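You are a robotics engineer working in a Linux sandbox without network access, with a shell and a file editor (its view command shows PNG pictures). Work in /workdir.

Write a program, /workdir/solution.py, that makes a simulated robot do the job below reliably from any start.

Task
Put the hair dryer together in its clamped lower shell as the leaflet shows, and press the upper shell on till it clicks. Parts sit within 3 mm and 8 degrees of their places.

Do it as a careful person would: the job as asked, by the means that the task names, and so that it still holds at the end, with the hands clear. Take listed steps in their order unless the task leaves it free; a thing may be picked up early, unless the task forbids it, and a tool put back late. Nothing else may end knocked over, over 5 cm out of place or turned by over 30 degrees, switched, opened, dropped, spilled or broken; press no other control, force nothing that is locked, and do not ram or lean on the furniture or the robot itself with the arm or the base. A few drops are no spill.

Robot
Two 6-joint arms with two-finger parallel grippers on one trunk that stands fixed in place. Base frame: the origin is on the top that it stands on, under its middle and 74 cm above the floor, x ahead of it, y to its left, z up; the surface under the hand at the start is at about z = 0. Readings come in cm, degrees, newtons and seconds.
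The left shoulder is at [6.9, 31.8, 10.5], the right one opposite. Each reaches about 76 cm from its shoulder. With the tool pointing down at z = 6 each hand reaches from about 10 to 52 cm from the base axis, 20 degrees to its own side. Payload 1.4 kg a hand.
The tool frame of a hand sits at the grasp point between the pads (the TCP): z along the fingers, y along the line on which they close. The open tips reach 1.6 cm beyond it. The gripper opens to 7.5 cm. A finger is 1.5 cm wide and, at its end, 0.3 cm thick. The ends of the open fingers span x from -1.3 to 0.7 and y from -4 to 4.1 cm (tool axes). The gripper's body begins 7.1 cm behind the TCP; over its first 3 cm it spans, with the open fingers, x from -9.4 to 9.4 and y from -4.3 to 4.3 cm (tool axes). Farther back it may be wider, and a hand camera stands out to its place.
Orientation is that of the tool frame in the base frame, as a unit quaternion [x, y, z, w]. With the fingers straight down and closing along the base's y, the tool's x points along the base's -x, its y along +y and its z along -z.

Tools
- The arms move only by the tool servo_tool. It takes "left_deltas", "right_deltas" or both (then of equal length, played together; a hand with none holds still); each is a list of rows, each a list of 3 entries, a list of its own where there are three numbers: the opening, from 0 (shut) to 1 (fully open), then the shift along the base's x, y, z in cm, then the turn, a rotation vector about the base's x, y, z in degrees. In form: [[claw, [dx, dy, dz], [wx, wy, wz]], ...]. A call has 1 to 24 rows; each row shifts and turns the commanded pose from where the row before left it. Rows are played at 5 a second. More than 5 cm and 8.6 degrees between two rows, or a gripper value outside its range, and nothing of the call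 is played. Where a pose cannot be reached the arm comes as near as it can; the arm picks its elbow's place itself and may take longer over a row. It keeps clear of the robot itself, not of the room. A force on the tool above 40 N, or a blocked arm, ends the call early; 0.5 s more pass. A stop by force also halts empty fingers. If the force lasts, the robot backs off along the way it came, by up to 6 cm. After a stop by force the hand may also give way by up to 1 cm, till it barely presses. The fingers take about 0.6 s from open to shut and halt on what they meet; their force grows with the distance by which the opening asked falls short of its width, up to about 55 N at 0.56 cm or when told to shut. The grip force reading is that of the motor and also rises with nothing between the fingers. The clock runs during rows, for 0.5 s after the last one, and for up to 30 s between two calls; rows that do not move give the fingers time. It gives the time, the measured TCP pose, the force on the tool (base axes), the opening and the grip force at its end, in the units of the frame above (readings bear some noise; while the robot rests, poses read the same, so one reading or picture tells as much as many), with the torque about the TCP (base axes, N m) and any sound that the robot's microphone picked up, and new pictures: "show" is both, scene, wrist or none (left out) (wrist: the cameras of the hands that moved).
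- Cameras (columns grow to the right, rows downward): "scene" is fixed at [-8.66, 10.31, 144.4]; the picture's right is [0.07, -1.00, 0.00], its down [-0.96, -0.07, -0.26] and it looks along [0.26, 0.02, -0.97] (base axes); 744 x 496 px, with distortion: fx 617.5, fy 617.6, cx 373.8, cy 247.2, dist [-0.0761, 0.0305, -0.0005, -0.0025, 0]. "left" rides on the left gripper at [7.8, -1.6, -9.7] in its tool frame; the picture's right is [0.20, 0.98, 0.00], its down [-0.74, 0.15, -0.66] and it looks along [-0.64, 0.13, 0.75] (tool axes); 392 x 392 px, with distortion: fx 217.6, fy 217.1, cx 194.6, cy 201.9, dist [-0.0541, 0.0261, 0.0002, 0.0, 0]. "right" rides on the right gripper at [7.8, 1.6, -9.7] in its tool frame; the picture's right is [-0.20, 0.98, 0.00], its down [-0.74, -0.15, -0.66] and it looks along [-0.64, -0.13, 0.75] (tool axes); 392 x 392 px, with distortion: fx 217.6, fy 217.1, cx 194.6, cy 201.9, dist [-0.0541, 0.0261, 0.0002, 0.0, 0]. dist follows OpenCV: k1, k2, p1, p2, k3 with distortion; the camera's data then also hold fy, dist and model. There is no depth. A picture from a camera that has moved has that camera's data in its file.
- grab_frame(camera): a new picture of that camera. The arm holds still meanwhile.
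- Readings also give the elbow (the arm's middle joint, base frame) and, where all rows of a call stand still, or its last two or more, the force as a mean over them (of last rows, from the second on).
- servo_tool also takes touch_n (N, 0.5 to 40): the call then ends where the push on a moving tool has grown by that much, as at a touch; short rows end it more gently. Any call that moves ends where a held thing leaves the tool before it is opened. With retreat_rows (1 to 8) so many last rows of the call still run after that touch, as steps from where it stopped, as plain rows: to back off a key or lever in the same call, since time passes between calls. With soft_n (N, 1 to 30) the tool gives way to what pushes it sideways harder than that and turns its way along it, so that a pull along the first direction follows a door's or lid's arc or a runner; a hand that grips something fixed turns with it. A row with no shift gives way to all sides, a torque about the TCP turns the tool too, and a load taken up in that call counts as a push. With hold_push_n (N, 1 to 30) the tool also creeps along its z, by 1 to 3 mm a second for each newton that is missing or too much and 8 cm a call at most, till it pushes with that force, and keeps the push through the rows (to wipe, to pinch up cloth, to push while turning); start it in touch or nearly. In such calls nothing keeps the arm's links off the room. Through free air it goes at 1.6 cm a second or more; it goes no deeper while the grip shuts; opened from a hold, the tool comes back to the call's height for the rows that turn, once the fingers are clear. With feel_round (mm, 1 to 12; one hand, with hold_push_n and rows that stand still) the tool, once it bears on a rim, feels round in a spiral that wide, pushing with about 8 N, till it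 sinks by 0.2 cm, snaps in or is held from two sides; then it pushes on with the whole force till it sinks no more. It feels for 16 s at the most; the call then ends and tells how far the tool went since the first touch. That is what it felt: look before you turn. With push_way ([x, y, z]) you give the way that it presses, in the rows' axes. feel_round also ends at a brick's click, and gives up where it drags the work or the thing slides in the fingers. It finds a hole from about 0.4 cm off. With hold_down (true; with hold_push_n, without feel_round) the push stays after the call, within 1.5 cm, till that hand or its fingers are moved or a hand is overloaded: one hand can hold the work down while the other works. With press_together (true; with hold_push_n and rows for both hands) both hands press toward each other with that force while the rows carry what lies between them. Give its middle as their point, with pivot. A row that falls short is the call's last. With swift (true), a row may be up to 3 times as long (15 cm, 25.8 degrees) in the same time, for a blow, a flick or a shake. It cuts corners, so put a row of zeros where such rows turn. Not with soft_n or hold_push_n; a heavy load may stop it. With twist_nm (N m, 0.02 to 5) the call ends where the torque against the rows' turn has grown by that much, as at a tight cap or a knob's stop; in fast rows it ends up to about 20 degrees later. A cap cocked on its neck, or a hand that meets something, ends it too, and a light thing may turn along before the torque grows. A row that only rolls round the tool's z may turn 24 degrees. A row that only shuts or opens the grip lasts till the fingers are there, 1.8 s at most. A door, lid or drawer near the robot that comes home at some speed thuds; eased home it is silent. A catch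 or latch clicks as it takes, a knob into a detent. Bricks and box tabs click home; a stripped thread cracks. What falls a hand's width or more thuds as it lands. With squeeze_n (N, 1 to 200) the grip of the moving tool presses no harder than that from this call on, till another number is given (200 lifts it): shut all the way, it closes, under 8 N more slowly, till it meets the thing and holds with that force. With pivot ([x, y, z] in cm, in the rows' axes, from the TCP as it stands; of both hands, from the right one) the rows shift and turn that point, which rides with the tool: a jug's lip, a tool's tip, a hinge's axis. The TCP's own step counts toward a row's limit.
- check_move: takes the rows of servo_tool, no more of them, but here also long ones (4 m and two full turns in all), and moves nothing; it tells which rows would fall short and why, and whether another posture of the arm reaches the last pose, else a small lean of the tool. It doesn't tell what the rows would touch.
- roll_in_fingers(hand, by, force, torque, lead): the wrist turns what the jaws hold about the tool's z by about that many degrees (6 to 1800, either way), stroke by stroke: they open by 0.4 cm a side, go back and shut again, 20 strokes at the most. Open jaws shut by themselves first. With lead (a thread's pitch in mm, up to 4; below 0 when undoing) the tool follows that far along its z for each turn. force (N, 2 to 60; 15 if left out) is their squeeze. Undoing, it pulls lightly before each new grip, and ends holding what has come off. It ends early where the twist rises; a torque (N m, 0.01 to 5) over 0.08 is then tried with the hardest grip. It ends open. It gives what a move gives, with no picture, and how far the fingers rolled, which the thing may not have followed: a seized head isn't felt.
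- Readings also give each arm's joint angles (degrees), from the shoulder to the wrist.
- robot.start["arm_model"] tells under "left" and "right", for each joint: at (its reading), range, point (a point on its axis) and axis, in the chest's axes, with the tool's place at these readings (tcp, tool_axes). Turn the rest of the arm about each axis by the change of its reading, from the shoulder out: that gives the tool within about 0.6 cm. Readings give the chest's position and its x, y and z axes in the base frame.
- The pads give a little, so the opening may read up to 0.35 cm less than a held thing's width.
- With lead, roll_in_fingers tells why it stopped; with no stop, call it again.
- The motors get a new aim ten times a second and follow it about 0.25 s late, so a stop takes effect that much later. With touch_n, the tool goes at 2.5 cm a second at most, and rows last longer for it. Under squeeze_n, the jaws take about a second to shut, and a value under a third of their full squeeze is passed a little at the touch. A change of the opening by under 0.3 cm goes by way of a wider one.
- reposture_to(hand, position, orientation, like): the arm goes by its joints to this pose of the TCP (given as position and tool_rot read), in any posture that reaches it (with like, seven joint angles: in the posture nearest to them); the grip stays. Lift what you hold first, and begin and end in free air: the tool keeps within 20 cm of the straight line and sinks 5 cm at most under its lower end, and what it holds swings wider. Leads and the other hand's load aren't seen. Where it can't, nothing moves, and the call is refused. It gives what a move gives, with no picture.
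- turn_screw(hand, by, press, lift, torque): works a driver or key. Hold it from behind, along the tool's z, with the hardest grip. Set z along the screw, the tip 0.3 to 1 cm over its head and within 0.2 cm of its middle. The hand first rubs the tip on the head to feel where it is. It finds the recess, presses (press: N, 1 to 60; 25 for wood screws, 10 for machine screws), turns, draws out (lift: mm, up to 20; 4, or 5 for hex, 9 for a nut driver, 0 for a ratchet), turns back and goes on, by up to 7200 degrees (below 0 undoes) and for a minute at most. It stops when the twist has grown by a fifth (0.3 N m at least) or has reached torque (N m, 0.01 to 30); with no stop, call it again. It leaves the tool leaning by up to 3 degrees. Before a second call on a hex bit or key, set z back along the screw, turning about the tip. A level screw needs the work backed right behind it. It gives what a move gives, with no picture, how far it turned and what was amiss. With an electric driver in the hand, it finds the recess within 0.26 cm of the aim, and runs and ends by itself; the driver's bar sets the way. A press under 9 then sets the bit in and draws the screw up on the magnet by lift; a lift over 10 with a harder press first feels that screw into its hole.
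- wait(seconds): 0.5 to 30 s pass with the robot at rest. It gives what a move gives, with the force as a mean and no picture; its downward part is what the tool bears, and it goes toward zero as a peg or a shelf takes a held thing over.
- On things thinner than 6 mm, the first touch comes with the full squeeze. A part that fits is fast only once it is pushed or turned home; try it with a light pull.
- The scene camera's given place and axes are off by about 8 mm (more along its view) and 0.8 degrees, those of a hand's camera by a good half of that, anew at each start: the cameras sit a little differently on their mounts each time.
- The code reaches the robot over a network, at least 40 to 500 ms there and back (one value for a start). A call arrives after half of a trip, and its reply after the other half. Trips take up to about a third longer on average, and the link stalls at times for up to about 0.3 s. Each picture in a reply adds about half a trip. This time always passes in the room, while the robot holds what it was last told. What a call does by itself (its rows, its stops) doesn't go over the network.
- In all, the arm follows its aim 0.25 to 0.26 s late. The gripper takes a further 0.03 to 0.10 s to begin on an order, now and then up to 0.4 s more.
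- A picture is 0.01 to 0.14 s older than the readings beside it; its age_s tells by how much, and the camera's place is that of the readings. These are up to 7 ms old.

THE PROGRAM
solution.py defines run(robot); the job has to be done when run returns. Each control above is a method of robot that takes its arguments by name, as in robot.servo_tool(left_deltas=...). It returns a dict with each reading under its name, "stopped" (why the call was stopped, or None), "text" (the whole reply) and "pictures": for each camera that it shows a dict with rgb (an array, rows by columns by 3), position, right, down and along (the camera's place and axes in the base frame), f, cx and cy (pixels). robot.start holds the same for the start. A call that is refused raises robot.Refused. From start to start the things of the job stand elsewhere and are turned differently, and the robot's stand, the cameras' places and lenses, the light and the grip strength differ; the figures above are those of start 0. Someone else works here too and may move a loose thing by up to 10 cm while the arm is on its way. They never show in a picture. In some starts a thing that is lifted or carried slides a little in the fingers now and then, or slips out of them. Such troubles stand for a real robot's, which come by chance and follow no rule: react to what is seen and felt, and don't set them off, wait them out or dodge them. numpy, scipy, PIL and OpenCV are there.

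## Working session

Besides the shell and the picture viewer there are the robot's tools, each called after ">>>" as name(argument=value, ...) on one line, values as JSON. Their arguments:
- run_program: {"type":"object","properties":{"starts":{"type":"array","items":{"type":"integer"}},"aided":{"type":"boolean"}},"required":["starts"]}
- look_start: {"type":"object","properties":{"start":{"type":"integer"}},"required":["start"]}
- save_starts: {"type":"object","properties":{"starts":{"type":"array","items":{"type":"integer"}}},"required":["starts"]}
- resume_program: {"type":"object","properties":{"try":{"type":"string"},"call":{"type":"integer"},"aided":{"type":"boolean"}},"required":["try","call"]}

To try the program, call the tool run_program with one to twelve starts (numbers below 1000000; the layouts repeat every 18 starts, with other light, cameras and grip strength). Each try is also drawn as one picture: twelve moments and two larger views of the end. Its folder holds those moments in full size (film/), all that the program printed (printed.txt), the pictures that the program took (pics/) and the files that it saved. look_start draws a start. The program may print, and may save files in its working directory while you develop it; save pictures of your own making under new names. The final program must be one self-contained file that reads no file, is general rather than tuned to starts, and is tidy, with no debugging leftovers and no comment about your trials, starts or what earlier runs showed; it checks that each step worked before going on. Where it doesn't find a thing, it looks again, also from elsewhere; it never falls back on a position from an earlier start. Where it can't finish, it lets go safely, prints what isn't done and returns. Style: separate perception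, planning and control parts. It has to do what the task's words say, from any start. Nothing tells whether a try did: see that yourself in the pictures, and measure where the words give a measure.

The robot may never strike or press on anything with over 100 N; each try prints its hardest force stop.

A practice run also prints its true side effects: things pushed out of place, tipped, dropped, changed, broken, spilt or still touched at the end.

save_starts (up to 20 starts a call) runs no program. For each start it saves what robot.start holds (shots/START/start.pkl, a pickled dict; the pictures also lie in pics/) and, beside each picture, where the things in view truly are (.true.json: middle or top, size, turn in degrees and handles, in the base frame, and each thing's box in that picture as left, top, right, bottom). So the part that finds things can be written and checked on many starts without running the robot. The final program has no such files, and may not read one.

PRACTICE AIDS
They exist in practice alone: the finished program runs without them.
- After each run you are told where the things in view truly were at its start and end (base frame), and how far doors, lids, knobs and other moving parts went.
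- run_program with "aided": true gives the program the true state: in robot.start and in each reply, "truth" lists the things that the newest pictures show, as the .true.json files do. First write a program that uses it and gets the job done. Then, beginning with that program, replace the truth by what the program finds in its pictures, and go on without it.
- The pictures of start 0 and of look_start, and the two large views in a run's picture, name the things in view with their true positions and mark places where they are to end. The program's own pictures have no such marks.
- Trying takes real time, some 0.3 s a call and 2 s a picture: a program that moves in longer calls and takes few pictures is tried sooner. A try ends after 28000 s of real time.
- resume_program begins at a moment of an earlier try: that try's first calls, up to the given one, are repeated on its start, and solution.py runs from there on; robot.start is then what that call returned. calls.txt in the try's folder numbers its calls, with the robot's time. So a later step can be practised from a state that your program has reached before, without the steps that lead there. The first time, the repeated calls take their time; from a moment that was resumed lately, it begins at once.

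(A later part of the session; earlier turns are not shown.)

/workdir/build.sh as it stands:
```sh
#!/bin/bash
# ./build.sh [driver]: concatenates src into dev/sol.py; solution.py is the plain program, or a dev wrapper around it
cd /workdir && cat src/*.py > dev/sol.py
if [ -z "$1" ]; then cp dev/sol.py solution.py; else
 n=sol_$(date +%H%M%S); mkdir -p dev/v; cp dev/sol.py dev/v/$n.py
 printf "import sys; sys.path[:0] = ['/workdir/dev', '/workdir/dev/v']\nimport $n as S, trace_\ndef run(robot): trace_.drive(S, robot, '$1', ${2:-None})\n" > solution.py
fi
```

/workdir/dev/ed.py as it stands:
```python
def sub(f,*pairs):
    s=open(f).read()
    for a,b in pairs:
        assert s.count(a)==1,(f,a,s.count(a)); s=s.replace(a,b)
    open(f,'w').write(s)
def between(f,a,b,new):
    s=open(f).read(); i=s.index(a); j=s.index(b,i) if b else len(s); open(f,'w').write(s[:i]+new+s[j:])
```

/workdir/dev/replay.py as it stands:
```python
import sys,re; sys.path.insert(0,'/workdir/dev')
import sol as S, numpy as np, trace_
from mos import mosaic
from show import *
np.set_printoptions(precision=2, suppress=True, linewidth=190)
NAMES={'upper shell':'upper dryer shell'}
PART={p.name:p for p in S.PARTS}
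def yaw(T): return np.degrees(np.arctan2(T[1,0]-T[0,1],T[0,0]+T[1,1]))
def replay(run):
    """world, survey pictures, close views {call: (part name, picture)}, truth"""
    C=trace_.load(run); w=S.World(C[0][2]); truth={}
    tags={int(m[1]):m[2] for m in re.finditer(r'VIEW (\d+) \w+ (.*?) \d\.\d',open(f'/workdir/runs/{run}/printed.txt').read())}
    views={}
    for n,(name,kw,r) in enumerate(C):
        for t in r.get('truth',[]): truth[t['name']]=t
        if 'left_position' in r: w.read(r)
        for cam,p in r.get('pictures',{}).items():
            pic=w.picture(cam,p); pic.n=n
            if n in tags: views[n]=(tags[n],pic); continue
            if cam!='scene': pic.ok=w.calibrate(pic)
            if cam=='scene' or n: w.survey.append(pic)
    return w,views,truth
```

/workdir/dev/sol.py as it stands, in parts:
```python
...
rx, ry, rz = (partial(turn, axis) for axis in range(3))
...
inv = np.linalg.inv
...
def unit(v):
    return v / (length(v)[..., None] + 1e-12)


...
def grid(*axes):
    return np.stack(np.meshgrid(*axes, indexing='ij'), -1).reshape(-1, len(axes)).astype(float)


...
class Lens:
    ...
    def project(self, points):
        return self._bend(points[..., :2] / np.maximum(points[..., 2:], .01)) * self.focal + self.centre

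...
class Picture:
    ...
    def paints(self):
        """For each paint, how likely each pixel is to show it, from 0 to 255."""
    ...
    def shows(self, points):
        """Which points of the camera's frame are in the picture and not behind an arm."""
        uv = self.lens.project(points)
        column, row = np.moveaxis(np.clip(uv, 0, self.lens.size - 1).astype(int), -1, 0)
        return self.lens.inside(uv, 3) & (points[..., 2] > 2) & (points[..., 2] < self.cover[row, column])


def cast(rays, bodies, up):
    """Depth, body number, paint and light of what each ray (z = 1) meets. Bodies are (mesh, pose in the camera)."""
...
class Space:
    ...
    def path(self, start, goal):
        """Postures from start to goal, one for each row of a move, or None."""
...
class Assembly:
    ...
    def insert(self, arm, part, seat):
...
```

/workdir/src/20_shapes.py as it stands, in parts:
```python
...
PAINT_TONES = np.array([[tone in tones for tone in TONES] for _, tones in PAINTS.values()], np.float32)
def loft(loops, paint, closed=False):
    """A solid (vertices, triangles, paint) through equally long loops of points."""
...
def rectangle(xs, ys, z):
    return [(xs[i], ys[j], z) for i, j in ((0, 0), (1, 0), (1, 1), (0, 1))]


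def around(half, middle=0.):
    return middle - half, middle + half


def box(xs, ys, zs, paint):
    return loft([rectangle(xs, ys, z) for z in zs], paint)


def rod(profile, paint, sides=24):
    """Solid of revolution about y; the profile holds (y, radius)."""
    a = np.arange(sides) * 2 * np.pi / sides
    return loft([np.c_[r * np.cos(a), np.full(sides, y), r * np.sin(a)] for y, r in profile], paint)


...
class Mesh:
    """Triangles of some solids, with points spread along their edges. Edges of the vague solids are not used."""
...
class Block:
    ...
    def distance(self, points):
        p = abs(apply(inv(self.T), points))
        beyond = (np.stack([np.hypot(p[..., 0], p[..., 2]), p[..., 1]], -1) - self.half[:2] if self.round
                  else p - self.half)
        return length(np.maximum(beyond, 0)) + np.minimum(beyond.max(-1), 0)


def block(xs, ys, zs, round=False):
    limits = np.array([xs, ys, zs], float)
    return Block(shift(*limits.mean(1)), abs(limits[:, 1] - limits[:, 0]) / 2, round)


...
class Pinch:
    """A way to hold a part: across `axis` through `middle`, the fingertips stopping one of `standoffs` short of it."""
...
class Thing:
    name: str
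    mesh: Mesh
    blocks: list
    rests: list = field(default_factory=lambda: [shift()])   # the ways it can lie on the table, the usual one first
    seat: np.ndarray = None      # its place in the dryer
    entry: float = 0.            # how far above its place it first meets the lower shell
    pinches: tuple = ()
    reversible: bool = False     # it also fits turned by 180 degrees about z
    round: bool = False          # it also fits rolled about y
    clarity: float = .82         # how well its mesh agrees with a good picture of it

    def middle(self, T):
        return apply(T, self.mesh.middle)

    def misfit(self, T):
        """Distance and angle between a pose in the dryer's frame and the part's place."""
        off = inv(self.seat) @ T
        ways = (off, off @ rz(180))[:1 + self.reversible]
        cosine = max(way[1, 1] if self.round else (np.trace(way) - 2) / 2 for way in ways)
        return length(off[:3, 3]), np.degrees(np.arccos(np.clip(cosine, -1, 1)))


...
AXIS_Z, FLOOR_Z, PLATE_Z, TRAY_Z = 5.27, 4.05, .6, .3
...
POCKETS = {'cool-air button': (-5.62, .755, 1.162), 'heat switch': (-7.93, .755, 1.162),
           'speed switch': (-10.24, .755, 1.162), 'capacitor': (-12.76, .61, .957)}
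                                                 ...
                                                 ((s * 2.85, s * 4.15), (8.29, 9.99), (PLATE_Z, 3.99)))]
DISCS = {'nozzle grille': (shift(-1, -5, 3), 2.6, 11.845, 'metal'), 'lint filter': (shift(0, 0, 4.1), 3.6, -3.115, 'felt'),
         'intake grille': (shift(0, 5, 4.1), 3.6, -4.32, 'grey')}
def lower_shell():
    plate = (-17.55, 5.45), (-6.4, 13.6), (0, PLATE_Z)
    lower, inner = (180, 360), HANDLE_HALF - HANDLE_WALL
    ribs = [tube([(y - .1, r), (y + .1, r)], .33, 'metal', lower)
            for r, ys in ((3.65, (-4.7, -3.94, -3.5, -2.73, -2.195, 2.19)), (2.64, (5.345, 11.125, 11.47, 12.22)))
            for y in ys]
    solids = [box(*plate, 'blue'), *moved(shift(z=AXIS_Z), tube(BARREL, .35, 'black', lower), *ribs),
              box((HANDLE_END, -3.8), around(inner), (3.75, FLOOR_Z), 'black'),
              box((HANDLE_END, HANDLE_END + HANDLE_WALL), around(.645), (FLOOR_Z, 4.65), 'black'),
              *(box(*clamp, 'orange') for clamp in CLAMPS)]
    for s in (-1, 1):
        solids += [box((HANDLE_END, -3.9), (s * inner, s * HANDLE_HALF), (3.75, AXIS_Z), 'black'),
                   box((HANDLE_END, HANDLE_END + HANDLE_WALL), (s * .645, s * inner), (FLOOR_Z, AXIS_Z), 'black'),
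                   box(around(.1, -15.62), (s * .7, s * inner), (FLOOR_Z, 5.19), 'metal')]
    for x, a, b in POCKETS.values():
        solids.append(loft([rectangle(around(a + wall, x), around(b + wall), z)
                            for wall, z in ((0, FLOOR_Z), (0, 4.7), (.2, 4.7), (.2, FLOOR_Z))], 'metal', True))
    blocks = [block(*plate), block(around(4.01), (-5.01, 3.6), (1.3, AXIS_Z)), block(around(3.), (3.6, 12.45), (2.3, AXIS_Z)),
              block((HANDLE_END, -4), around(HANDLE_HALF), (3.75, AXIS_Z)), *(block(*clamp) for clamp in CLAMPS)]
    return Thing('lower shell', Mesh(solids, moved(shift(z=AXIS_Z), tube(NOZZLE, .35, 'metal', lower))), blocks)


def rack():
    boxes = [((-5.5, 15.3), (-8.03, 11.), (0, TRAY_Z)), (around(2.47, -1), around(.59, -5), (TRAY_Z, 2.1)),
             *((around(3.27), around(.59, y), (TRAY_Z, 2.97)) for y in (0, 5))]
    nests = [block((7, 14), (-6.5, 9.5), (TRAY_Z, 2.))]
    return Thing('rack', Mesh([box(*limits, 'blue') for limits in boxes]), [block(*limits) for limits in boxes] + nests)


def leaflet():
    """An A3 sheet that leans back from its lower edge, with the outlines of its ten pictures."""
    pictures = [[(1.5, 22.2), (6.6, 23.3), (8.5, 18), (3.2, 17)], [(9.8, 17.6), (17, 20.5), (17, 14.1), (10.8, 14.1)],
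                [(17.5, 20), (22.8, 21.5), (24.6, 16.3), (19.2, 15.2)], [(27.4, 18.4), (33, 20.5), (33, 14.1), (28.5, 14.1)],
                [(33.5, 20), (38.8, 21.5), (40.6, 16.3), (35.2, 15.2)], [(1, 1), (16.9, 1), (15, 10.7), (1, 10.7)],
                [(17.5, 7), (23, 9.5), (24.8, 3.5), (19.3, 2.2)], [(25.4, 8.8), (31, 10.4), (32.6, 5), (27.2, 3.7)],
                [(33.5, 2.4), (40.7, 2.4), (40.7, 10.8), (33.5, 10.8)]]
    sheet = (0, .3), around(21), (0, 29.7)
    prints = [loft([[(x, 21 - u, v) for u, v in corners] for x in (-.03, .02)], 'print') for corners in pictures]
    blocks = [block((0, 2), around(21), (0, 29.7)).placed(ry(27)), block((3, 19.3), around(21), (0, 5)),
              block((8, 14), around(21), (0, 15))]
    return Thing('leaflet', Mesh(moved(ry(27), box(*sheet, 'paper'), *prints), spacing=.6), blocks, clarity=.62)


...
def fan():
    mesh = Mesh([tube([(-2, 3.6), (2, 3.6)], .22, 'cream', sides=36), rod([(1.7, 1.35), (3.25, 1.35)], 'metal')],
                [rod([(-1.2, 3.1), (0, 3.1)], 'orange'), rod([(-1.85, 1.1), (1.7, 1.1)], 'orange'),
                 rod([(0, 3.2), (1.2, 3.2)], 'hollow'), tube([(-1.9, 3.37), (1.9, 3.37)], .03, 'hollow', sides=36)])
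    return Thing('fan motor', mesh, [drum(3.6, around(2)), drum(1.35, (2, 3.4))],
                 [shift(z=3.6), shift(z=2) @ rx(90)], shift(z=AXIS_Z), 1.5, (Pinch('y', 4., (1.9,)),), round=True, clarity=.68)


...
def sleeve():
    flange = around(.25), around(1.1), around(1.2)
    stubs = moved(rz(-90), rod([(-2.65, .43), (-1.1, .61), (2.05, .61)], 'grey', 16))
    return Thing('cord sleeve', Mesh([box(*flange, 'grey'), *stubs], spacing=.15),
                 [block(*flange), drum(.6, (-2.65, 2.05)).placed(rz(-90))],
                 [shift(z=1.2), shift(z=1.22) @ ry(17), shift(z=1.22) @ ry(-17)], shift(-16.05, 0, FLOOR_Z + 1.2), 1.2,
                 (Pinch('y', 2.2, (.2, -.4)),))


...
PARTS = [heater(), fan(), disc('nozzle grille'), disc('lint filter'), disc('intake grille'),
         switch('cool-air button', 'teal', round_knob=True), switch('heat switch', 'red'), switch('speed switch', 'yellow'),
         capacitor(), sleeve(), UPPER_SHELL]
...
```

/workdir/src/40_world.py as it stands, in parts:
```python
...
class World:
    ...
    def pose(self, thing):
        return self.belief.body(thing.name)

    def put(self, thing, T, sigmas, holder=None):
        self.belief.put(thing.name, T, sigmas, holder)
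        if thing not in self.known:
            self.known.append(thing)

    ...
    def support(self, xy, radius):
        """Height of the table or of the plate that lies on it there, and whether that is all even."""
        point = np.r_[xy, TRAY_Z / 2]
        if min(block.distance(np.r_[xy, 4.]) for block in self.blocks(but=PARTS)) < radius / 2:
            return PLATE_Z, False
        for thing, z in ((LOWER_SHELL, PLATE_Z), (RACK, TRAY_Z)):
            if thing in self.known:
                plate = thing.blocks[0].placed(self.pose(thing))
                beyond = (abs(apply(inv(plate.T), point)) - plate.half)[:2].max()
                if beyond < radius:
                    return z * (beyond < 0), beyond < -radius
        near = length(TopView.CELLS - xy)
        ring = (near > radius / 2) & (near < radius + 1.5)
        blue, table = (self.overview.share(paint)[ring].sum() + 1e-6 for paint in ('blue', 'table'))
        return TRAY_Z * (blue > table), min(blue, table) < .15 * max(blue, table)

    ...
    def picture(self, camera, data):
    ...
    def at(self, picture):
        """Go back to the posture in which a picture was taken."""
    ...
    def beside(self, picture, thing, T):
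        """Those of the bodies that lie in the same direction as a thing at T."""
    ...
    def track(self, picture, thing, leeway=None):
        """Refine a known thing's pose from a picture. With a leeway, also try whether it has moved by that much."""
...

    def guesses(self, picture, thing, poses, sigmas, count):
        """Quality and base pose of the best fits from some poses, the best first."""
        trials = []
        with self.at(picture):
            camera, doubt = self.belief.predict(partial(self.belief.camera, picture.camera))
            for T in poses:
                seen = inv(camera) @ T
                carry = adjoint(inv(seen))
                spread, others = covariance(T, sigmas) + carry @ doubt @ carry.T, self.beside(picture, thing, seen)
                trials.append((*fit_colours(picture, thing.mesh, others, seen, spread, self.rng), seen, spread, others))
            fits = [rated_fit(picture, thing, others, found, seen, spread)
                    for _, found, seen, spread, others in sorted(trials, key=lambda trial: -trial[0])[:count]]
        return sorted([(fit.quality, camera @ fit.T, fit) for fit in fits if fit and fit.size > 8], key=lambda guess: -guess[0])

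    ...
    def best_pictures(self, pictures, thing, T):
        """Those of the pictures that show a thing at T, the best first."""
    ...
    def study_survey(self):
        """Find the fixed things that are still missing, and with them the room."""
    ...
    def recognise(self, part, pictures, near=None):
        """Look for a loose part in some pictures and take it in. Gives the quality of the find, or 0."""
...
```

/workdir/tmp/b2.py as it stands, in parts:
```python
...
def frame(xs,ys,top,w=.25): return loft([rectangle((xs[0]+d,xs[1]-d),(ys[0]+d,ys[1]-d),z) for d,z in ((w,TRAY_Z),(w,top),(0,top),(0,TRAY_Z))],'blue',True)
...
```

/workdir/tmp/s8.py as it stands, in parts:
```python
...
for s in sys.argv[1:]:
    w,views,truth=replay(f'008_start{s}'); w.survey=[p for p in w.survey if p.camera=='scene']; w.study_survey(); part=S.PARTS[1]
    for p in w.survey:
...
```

```bash
cd /workdir && rm -f tmp/a.png && python dev/tv.py 009_start12 60 400 fan z && grep -n "fan" runs/009_start12/log.txt | grep -v settle | cut -c1-170 | head -50
```

```text
18:[19] recognise fan motor [19, 16, 14, 11, 8, 5, 3] q1.34 at [43.84 51.26  3.92] y1 err [-0.16  0.66 -0.18] y1 (t0) 3s
65:[61] FIND fan motor t None
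67:[63] recognise fan motor [63] q0.97 at [44.5  51.13  3.92] y-0 err [ 0.5   0.53 -0.18] y-0 (t0) 1s
69:[65]   track 65 fan motor q1.02 c0.77 e0.63 n181 d[-0.19  0.18  0.21  0.17  3.53  0.17] at [44.1  51.03  3.98] y0 err [ 0.1   0.43 -0.12] y0 (t0)
70:[65] recognise fan motor [63, 65] q1.05 at [44.1  51.03  3.98] y0 err [ 0.1   0.43 -0.12] y0 (t0) 3s
71:[65] ROUTE fan motor left lean10 w4.0 to [41. 20.] 0.3
72:[65] PICK left fan motor  t None
75:[69]   track 69 fan motor q1.11 c0.86 e0.66 n116 d[ 0.01 -0.    0.2   0.2   0.38 -0.03] at [44.09 51.02  4.01] y0 err [ 0.09  0.42 -0.09] y0 (t0)
79:[72]   track 72 fan motor q0.97 c0.81 e0.54 n124 d[ 0.08  0.08  0.1   0.17  1.38 -0.  ] at [44.16 51.14  4.07] y0 err [ 0.16  0.54 -0.03] y0 (t0)
86:[79]   track 79 fan motor q1.12 c0.79 e0.73 n119 d[-0.07 -0.01  0.18 -0.34  0.5  -0.  ] at [44.01 51.04  7.55] y-0 err [0.11 0.44 0.55] y-0 (t1) loc [-0.02  0.01 -0.39
87:[79] ROUTE fan motor left lean10 w4.0 to [41. 20.] 0.0
88:[79] INSERT left fan motor  t None
90:[81]   track 81 fan motor q1.08 c0.70 e0.77 n124 d[-0.02 -0.01  0.03 -0.15  0.09 -0.17] at [40.64 20.24  8.09] y-0 err [0.54 0.24 0.09] y-0 (t3) loc [-0.01  0.01 -0.42
96:[86]   track 86 fan motor q1.03 c0.63 e0.78 n124 d[-0.01 -0.01  0.01 -0.09 -0.02 -0.11] at [41.   20.36  7.03] y-0 err [0.5  0.26 0.13] y-0 (t4) loc [-0.01  0.01 -0.43
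111:[100]   track 100 fan motor q0.95 c0.69 e0.61 n121 d[ 0.16 -0.    0.12 -0.04 -2.32 -0.05] at [41.19 20.25  7.15] y-0 err [0.69 0.15 0.25] y-0 (t4) loc [-0.04  0.01 -0
127:[115]   track 115 fan motor q1.05 c0.67 e0.76 n123 d[-0.19 -0.03 -0.03 -0.3   0.93 -0.44] at [40.84 20.33  7.06] y-0 err [0.54 0.13 0.16] y-0 (t2) loc [ 0.09 -0.   -0
146:[133]   track 133 fan motor q0.98 c0.70 e0.64 n121 d[ 0.13 -0.01  0.08 -0.08 -1.68 -0.16] at [41.11 20.26  7.29] y-0 err [0.61 0.16 0.29] y-1 (t3) loc [ 0.05 -0.   -0
158:[144]   track 144 fan motor q0.98 c0.75 e0.60 n111 d[ 0.04 -0.    0.01  0.03 -2.04 -0.11] at [41.12 20.52  7.23] y0 err [0.72 0.12 0.33] y-1 (t2) loc [ 0.14 -0.   -0.
173:[158] SETBACK the fan motor did not go in
175:[158] ROUTE fan motor left lean5 w4.0 to [41. 20.] 0.1
176:[158] INSERT left fan motor  t 288.4
178:[160]   track 160 fan motor q1.12 c0.73 e0.80 n126 d[-0.2  -0.01 -0.12 -0.18  2.56  0.06] at [40.87 20.31  8.24] y0 err [0.47 0.11 0.14] y-1 (t1) loc [ 0.19  0.   -0.
184:[165]   track 165 fan motor q1.07 c0.65 e0.81 n126 d[ 0.   -0.    0.   -0.06 -0.6  -0.02] at [41.08 20.2   7.11] y-0 err [0.48 0.1  0.11] y-1 (t2) loc [ 0.22  0.   -0
197:[177]   track 177 fan motor q0.98 c0.75 e0.60 n113 d[ 0.2   0.    0.11  0.08 -1.57 -0.07] at [41.32 20.35  7.18] y0 err [0.72 0.15 0.28] y-1 (t1) loc [ 0.1   0.   -0.
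213:[192]   track 192 fan motor q1.02 c0.79 e0.61 n110 d[-0.   -0.    0.02  0.02  0.06 -0.05] at [40.99 20.31  7.06] y-0 err [0.69 0.11 0.26] y-1 (t1) loc [ 0.1   0.   -0
231:[209]   track 209 fan motor q1.06 c0.64 e0.81 n124 d[-0.22 -0.   -0.13 -0.14  3.29  0.03] at [40.94 20.32  7.13] y0 err [0.54 0.12 0.13] y-1 (t1) loc [ 0.13  0.01 -0.
249:[226]   track 226 fan motor q0.95 c0.71 e0.59 n111 d[ 0.18  0.    0.1   0.04  0.19 -0.08] at [41.19 20.37  7.26] y-0 err [0.69 0.07 0.26] y-1 (t3) loc [-0.08  0.   -0
273:[251]   track 251 fan motor q1.16 c0.72 e0.86 n91 d[-0.15 -0.14 -0.33  2.45  0.9  -0.91] at [40.97 20.11  5.65] y-1 err [0.47 0.11 0.25] y-1 (t5)
274:[251] IN PLACE? fan motor False [-0.1  -0.19  0.36] [0.42 2.6 ] truth {'name': 'fan motor', 'centre': [40.5, 20.0, 5.4], 'size': [5.4, 7.2, 7.2], 'yaw': -90.0, 'tilt'
275:[251] SETBACK the fan motor does not sit right
277:[251] FIND fan motor t None
279:[253] recognise fan motor [253] q1.00 at [41.19 20.25  5.16] y-1 err [ 0.69  0.25 -0.24] y-1 (t5) 2s
281:[255]   track 253 fan motor q0.98 c0.68 e0.66 n88 d[-0.03  0.34  0.39  1.97  5.6  -0.71] at [40.82 18.88  5.16] y180 err [ 0.32 -1.12 -0.24] y-0 (t5)
282:[255] recognise fan motor [253, 255] q1.12 at [40.82 18.88  5.16] y180 err [ 0.32 -1.12 -0.24] y-0 (t5) 4s
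283:[255] IN PLACE? fan motor False [-0.24 -0.19 -0.08] [  0.32 178.12] truth {'name': 'fan motor', 'centre': [40.5, 20.0, 5.4], 'size': [5.4, 7.2, 7.2], 'yaw': -90.0, 't
284:[255] ROUTE fan motor left lean10 w4.0 to [10. 61.] > left lean10 w4.0 to [41. 20.] 2.4
285:[255] PICK left fan motor  t None
289:[259]   track 259 fan motor q0.99 c0.62 e0.73 n100 d[ 0.14 -0.06  0.35 -0.04  1.53 -1.57] at [40.95 18.83  5.5 ] y178 err [ 0.45 -1.17  0.1 ] y-2 (t5)
292:[261]   track 261 fan motor q0.90 c0.60 e0.63 n108 d[-0.01  0.04  0.01  0.36  0.03  0.34] at [40.94 18.86  5.5 ] y179 err [ 0.44 -1.14  0.1 ] y-1 (t5)
300:[269]   track 269 fan motor q0.94 c0.63 e0.65 n127 d[ 0.09 -0.    0.03  0.17 -1.07  0.14] at [40.99 18.88  8.67] y179 err [ 0.49 -1.12  0.07] y-1 (t5) loc [-0.06 -0.0
301:[269] ROUTE fan motor left lean9 w4.0 to [10. 59.] > left lean10 w4.0 to [41. 20.] 2.3
302:[269] PUT_DOWN left fan motor  t None
303:[272]   track 272 fan motor q0.65 c0.39 e0.49 n115 d[-0.01 -0.    0.   -0.12  0.1   0.01] at [ 9.86 60.03  7.14] y-0 err [-0.04  1.63  0.84] y-1 (t4) loc [-0.06 -0.01
310:[281]   track 281 fan motor q0.85 c0.57 e0.58 n126 d[ 1.44 -0.13 -0.12  0.47 -0.08  1.08] at [11.35 59.85  4.37] y1 err [-0.25  1.55  0.77] y0 (t29)
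311:[281] ROUTE fan motor left lean10 w4.0 to [41. 20.] 0.1
312:[281] PICK left fan motor  t None
315:[286]   track 286 fan motor q0.80 c0.64 e0.46 n110 d[ 0.05  0.07  0.03  0.09  0.11 -0.1 ] at [11.38 59.89  4.38] y1 err [-0.22  1.59  0.78] y-0 (t29)
318:[289]   track 289 fan motor q0.79 c0.60 e0.49 n118 d[ 0.03  0.07  0.01  0.03  0.4  -0.08] at [11.39 59.9   4.38] y1 err [-0.21  1.6   0.78] y-0 (t29)
325:[297]   track 297 fan motor q0.75 c0.49 e0.53 n102 d[ 0.04  0.02  0.05  0.24 -0.41 -0.18] at [11.43 59.75  7.31] y1 err [-0.17  1.65  0.91] y-0 (t29) loc [-0.04  0.01
326:[297] ROUTE fan motor left lean9 w4.0 to [41. 20.] 0.0
```

View /workdir/tmp/a.png

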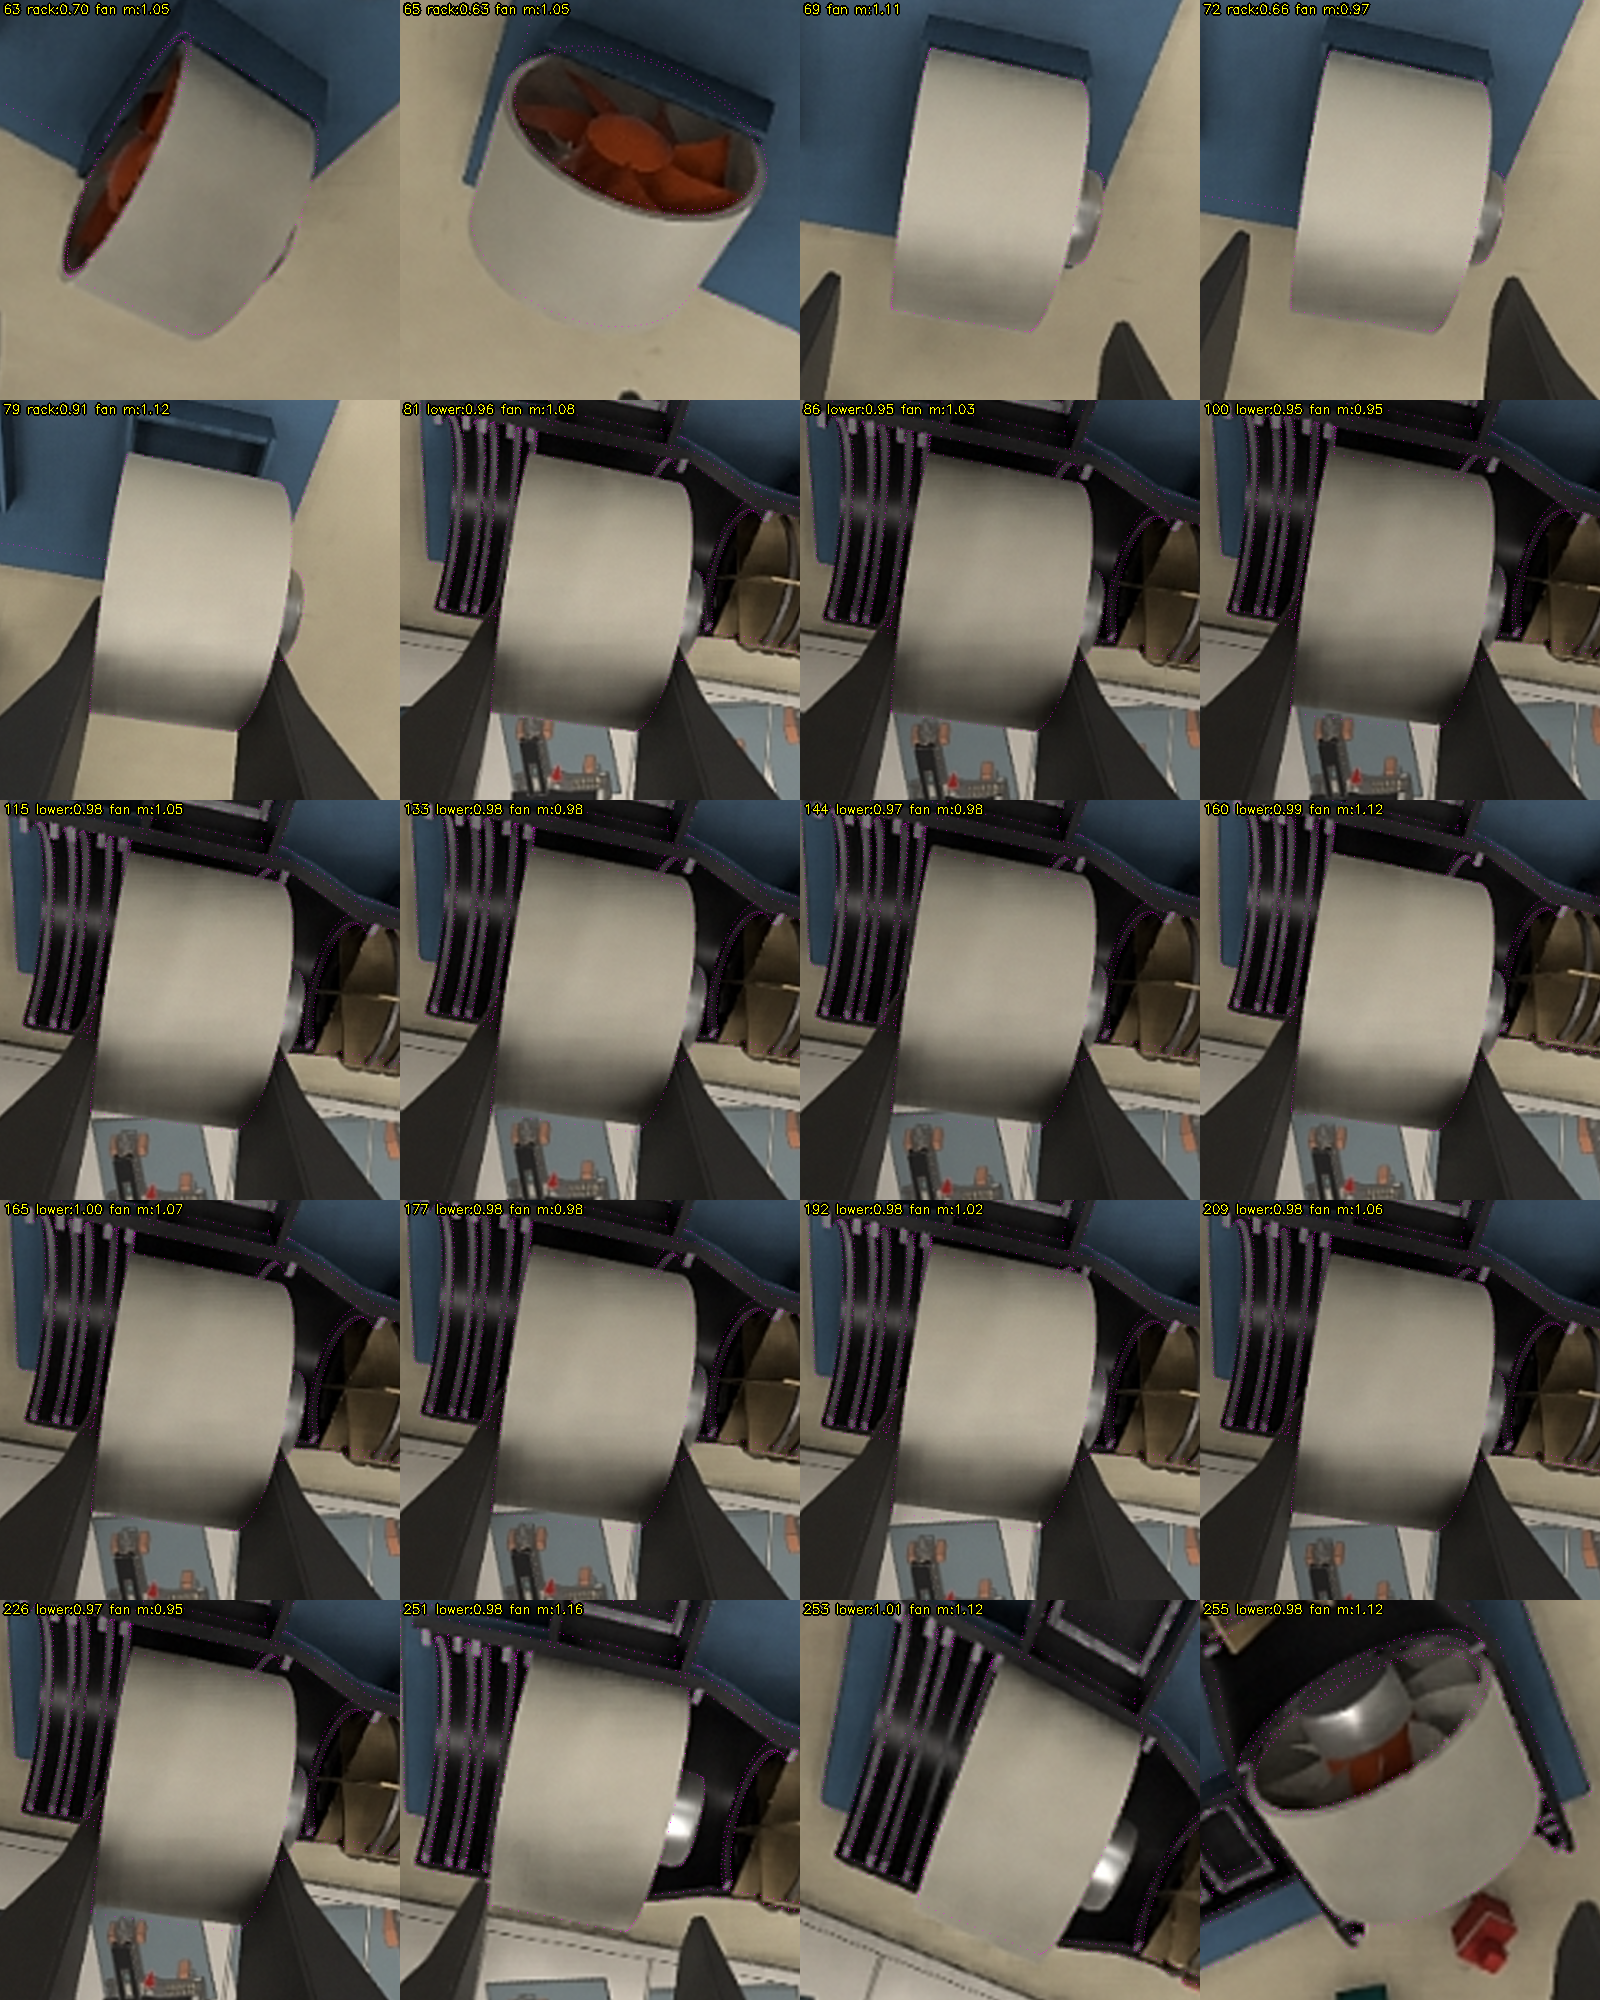

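```bash
cd /workdir && cat > tmp/e1.py <<'EOF'
import sys; sys.path.insert(0,'dev')
from ed import sub, between
f='src/20_shapes.py'
sub(f,("def rod(profile,", '''def frame(x, y, half_x, half_y, zs, wall, paint):
    """Four walls round a rectangle of those inner half widths."""
    return loft([rectangle(around(half_x + out, x), around(half_y + out, y), z)
                 for out, z in zip((0, 0, wall, wall), zs + zs[::-1])], paint, True)


def rod(profile,'''),
('''    for x, a, b in POCKETS.values():
        solids.append(loft([rectangle(around(a + wall, x), around(b + wall), z)
                            for wall, z in ((0, FLOOR_Z), (0, 4.7), (.2, 4.7), (.2, FLOOR_Z))], 'metal', True))
''','''    solids += [frame(x, 0, a, b, (FLOOR_Z, 4.7), .2, 'metal') for x, a, b in POCKETS.values()]
'''),
("DISCS = {", "NESTS = [(10.5, -3.5, 2.17, 2.78, 1.68), (11.45, 5.93, 3., 2.1, 2.2)]\nDISCS = {"),
("    clarity: float = .82 ", "    lookalike: bool = False      # it looks much the same when turned by 180 degrees about z, but does not fit so\n    clarity: float = .82 "),
("(Pinch('y', 4., (1.9,)),), round=True, clarity=.68)", "(Pinch('y', 4., (1.9,)),),\n                 round=True, lookalike=True, clarity=.68)"),
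("(Pinch('y', 2.2, (.2, -.4)),))", "(Pinch('y', 2.2, (.2, -.4)),), lookalike=True)"))
between(f,"def rack():","def leaflet():",'''def rack():
    """A plate with three holders for the discs and two nests."""
    boxes = [((-5.5, 16.5), (-7.98, 10.45), (0, TRAY_Z)), (around(2.47, -1), around(.59, -5), (TRAY_Z, 1.8)),
             *((around(3.27), around(.59, y), (TRAY_Z, 2.2)) for y in (0, 5))]
    nests = [frame(x, y, a, b, (TRAY_Z, top), .25, 'blue') for x, y, a, b, top in NESTS]
    blocks = [block(*limits) for limits in boxes]
    blocks += [block(around(a + .25, x), around(b + .25, y), (TRAY_Z, top)) for x, y, a, b, top in NESTS]
    return Thing('rack', Mesh([box(*limits, 'blue') for limits in boxes] + nests), blocks)


''')
f='src/40_world.py'
sub(f,('''        if min(block.distance(np.r_[xy, 4.]) for block in self.blocks(but=PARTS)) < radius / 2:
            return PLATE_Z, False
''','''        if min(block.distance(np.r_[xy, z]) for block in self.blocks(but=PARTS) for z in (2., 4.)) < radius / 2:
            return PLATE_Z, False
'''),
("    def guesses(self,", '''    def direction(self, picture, part):
        """The area in a picture that speaks for a part's direction, less that which speaks for the opposite one."""
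        with self.at(picture):
            T = inv(picture.pose) @ self.pose(part)
            others = self.beside(picture, part, T)
        step = part.mesh.radius / 25
        points = T[:3, 3] + np.insert(grid(*[np.arange(-32, 33) * step] * 2), 2, 0, 1)
        points = points[picture.shows(points)]
        column, row = (picture.lens.project(points) + .5).astype(int).T
        own, opposite = (cast(points / points[:, 2:], [(part.mesh, T @ rz(yaw)), *others], picture.pose[2, :3])[2] for yaw in (0, 180))
        telling = (PAINT_TONES[own] * PAINT_TONES[opposite]).sum(1) == 0
        return (picture.paints[own, row, column] / 255 - picture.paints[opposite, row, column] / 255)[telling].sum() * step ** 2

    def guesses(self,'''))
EOF
python tmp/e1.py && ./build.sh job "[0]" && cat > tmp/d1.py <<'EOF'
import sys,time; sys.path.insert(0,'dev')
from replay import *
for s in sys.argv[1:]:
    w,views,truth=replay(f'008_start{s}'); w.study_survey()
    for p in w.survey:
        for th in (S.LOWER_SHELL,S.RACK,S.LEAFLET):
            if th in w.known and w.best_pictures([p],th,w.pose(th)): w.track(p,th)
    w.study_survey()
    for part in (S.PARTS[1],S.PARTS[9]):
        t=truth.get(part.name); close=[p for n,p in views.values() if n==part.name]
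        if not close: continue
        q=w.recognise(part,close,np.array(t['centre']))
        if not q: print(s,part.name,'NONE'); continue
        T=w.pose(part); ev=[w.direction(p,part) for p in close]; ax=[S.unit((S.inv(T)@p.pose)[:3,3]) for p in close]
        # the flipped pose, refitted
        w.put(part,T@S.rz(180),[.3,.3,.05,1,1,4]); fq=[f.quality if (f:=w.track(p,part)) else 0 for p in close]; ev2=[w.direction(p,part) for p in close]
        print(s,part.name[:4],'q%.2f'%q,'yawerr %.0f'%((yaw(T)-t['yaw']-90+180)%360-180),'ev',np.array(ev),'flipped q',np.array(fq),'ev',np.array(ev2),'eye',*[a[[0,1]] for a in ax])
EOF
export OMP_NUM_THREADS=1; python tmp/d1.py 0 3 5 8 > tmp/o1 2>&1 & python tmp/d1.py 9 11 13 15 > tmp/o2 2>&1; wait; cat tmp/o1 tmp/o2
```

```text
0 fan  q1.32 yawerr -1 ev [4.24] flipped q [1.18] ev [-4.27] eye [0.69 0.04]
0 cord q1.15 yawerr 1 ev [0.88] flipped q [0.91] ev [-0.9] eye [-0.2  -0.56]
3 fan  q0.96 yawerr 1 ev [2.1] flipped q [0.87] ev [-2.2] eye [-0.11 -0.18]
3 cord q1.17 yawerr 1 ev [0.92] flipped q [0.92] ev [-0.89] eye [-0.29  0.39]
5 fan  q1.02 yawerr -0 ev [2.32] flipped q [0.98] ev [-2.33] eye [0.55 0.18]
5 cord q1.15 yawerr 2 ev [0.85] flipped q [0.87] ev [-0.86] eye [-0.34  0.03]
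8 fan  q0.99 yawerr 2 ev [3.38] flipped q [0.78] ev [-3.46] eye [-0.63 -0.12]
8 cord q1.15 yawerr 2 ev [1.01] flipped q [0.87] ev [-0.98] eye [ 0.13 -0.3 ]
11 fan  q1.00 yawerr -0 ev [4.39] flipped q [0.86] ev [-4.42] eye [ 0.43 -0.34]
11 cord q1.11 yawerr 5 ev [0.89] flipped q [0.88] ev [-0.93] eye [ 0.28 -0.54]
13 fan  q0.97 yawerr 0 ev [3.97] flipped q [0.86] ev [-3.95] eye [-0.31 -0.36]
13 cord q1.14 yawerr 0 ev [1.06] flipped q [0.93] ev [-1.04] eye [-0.05  0.23]
15 fan  q0.88 yawerr -0 ev [3.71] flipped q [0.71] ev [-3.67] eye [ 0.14 -0.27]
15 cord q1.16 yawerr -1 ev [0.81] flipped q [0.93] ev [-0.78] eye [-0.45  0.34]
```

```bash
cd /workdir && awk '/INSERT/{c++} c==1||c==2' runs/009_start1/log.txt | grep -E "settle|lower |INSERT|opening" | grep -v track | cut -c1-110 | head -64
```

```text
[61] INSERT left heater coil  t None
[65]       settle [ 0.   -0.03 -0.25  0.04  0.67 -0.15] F [1.2 0.3 0.3] o 5.34
[66]       settle [-0.04 -0.02 -0.16  0.04  0.35 -0.13] F [2.4 1.6 0.2] o 5.34
[67]       settle [-0.   -0.01 -0.13  0.18  0.32 -0.07] F [ 4.7 -0.3  1.2] o 5.34
[69]       settle [-0.06 -0.08 -0.13  0.2  -0.    0.06] F [2.3 0.1 0.1] o 5.34
[70]       settle [-0.14 -0.14 -0.12 -0.14  0.23  0.01] F [ 0.1  1.1 -1.6] o 5.34
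[71]       settle [-0.13 -0.08 -0.11 -0.01  0.23 -0.02] F [ 1.9 -1.1 -0.7] o 5.34
[72]       settle [-0.09 -0.   -0.05 -0.    0.22 -0.1 ] F [-1.5  0.  -1.4] o 5.34
[73]       settle [-0.08 -0.01  0.06 -0.01  0.1  -0.09] F [-0.4 -0.1 -1.7] o 5.34
[74]       settle [-0.08 -0.01  0.07 -0.01  0.1  -0.09] F [-0.2 -0.6 -1. ] o 5.34
[75]       settle [-0.06 -0.01  0.08 -0.01  0.1  -0.09] F [-1.4  0.  -2. ] o 5.34
[76]       settle [ 0.2  -0.03  0.09 -0.05 -0.47  0.15] F [1.7 0.7 0. ] o 5.34
[77]       settle [ 0.19 -0.02  0.09 -0.04 -0.47  0.04] F [ 2.  -0.7 -0.6] o 5.34
[78]       lower [ 0.15 -0.02  1.78 -0.03 -0.36  0.03] F [-1.  -0.8 -0.6] o 5.34
[79]       lower [ 0.11 -0.02  1.58 -0.03 -0.33  0.04] F [ 3.3 -1.2  0.2] o 5.34
[80]       lower [ 0.01 -0.    1.33 -0.02 -0.11  0.02] F [-1.  -0.3 -1.7] o 5.34
[81]       lower [ 0.06  0.1   1.31 -0.03 -0.21  0.14] F [ 1.1 -1.2  0.6] o 5.34
[82]       lower [ 0.13  0.12  1.08  0.09 -0.45  0.21] F [ 0.6 -0.3  0.8] o 5.34
[83]       lower [ 0.16  0.08  0.98 -0.02 -0.55  0.  ] F [ 1.1 -0.6  2.3] o 5.34
[84]       lower [ 0.16  0.05  0.96 -0.01 -0.56 -0.01] F [2.8 0.8 3.5] o 5.34
[85]       lower [ 0.15  0.05  0.95 -0.01 -0.56 -0.01] F [1.4 0.3 5.1] o 5.34
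[86]       settle [-0.37  0.1   0.15  0.16  0.83  0.09] F [-2.9  0.2 -2. ] o 5.34
[87]       settle [-0.25  0.06  0.16  0.15  0.72  0.21] F [-2.4  0.3 -1.6] o 5.34
[88]       settle [-0.18 -0.03  0.14  0.06  0.61 -0.13] F [-5.1 -0.4 -1.4] o 5.34
[89]       settle [ 0.17 -0.12  0.14 -0.33 -0.26 -0.14] F [ 0.  -0.4 -0.3] o 5.34
[90]       settle [ 0.16 -0.06  0.12 -0.21 -0.26 -0.07] F [1.6 0.  0.4] o 5.34
[91]       settle [-0.03 -0.04 -0.15 -0.21  0.11 -0.02] F [-0.8 -0.1 -0.5] o 5.33
[92]       settle [-0.03 -0.04 -0.14 -0.21  0.11 -0.01] F [ 0.4  0.5 -0.6] o 5.33
[94]       settle [-0.1  -0.04 -0.11 -0.03  0.14  0.09] F [ 0.   0.8 -0.6] o 5.33
[95]       settle [-0.1  -0.04 -0.11 -0.03  0.14  0.09] F [-1.  -0.4 -0.4] o 5.33
[96]       settle [-0.1  -0.03 -0.1  -0.02  0.24  0.07] F [-2.2 -1.  -1.1] o 5.33
[97]       settle [-0.12 -0.04 -0.02 -0.03  0.23  0.09] F [-2.2  0.  -1.4] o 5.33
[98]       settle [ 0.05  0.03 -0.03  0.25 -0.23 -0.17] F [ 2.2 -0.6  0.1] o 5.36
[99]       settle [ 0.06  0.04 -0.03  0.27 -0.23 -0.28] F [ 0.7  0.5 -0.4] o 5.36
[100]       settle [-0.06  0.04 -0.01  0.28  0.1  -0.28] F [-1.5  0.2 -1.5] o 5.36
[101]       settle [-0.06  0.   -0.   -0.01  0.12 -0.13] F [ 0.6  0.  -0.4] o 5.33
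[102]       settle [-0.02  0.1   0.01 -0.02  0.12 -0.02] F [ 0.1 -0.2 -0.2] o 5.33
[103]       lower [ 0.01  0.06  1.71 -0.13  0.   -0.12] F [-1.7  0.7 -0.1] o 5.33
[104]       lower [ 0.28  0.05  1.68  0.07 -0.68  0.35] F [0.4 0.2 0.3] o 5.33
[105]       lower [ 0.18  0.01  1.54 -0.05 -0.55  0.37] F [1.8 0.2 1.4] o 5.33
[106]       settle [-0.15  0.03 -0.15 -0.02  0.33  0.32] F [-1.2  0.8 -1.7] o 5.33
[107]       settle [-0.07  0.01  0.15 -0.12  0.2   0.02] F [-2.5  0.2 -1.4] o 5.33
[109]       settle [-0.02  0.04  0.25  0.21 -0.09  0.32] F [-1.5  0.5 -0.6] o 5.33
[110]       settle [ 0.03 -0.04  0.24 -0.1  -0.08 -0.12] F [-1.9  0.7 -1.1] o 5.33
[111]       settle [ 0.09 -0.04  0.24 -0.11 -0.28 -0.04] F [-0.1 -0.6  1. ] o 5.33
[112]       settle [ 0.15 -0.04  0.2  -0.1  -0.37 -0.14] F [-3.9  0.3 -1. ] o 5.33
[113]       settle [ 0.11 -0.04  0.17 -0.1  -0.36 -0.15] F [2.6 0.  1.1] o 5.33
[114]       settle [ 0.09 -0.01  0.09  0.01 -0.14 -0.01] F [ 0.1 -0.1  0.7] o 5.33
[115]       settle [-0.11 -0.02 -0.15  0.01  0.1   0.03] F [-3.   0.2 -0.6] o 5.33
[116]       settle [-0.1  -0.03 -0.14 -0.09  0.1  -0.1 ] F [-0.7  0.1 -0.5] o 5.33
[117]       settle [-0.11 -0.   -0.12  0.01  0.19  0.02] F [-3.2  0.2 -1.2] o 5.33
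[118]       lower [-0.04 -0.01  1.36  0.03  0.33 -0.07] F [-2.1  0.1 -0.7] o 5.33
[119]       lower [ 0.15  0.    1.12  0.   -0.11 -0.07] F [ 1.8 -1.1  1.5] o 5.33
[120]       lower [ 0.09 -0.02  1.04 -0.01 -0.24  0.01] F [1.5 0.2 3.5] o 5.33
[121]       lower [ 0.09 -0.02  1.03 -0.01 -0.24  0.01] F [2.5 0.3 4.2] o 5.33
[122]       lower [ 0.08 -0.04  1.01 -0.13 -0.46 -0.02] F [2.9 1.5 7.6] o 5.33
[123]       settle [ 0.06 -0.03 -0.41 -0.01 -0.2   0.03] F [-1.2  0.1 -1.4] o 5.33
[124]       settle [-0.14  0.   -0.14  0.01  0.26 -0.07] F [-3.8 -0.2 -1.9] o 5.33
[125]       settle [-0.16  0.01 -0.09  0.02  0.37 -0.1 ] F [-1.5  0.  -3. ] o 5.33
[126]       settle [-0.16  0.    0.07  0.02  0.37 -0.09] F [-2.2 -0.4 -1.7] o 5.33
[127]       settle [-0.12  0.    0.07 -0.01  0.27  0.11] F [-3.5 -0.4 -2.7] o 5.33
[128]       settle [-0.08  0.    0.06 -0.    0.17 -0.01] F [-2.7  0.7 -1.4] o 5.33
[130]       settle [-0.09 -0.09 -0.01 -0.03  0.19 -0.01] F [-2.6 -0.8 -1.8] o 5.33
[131]       settle [-0.03 -0.    0.03 -0.02  0.09 -0.06] F [-0.2  0.2 -0.5] o 5.33
```

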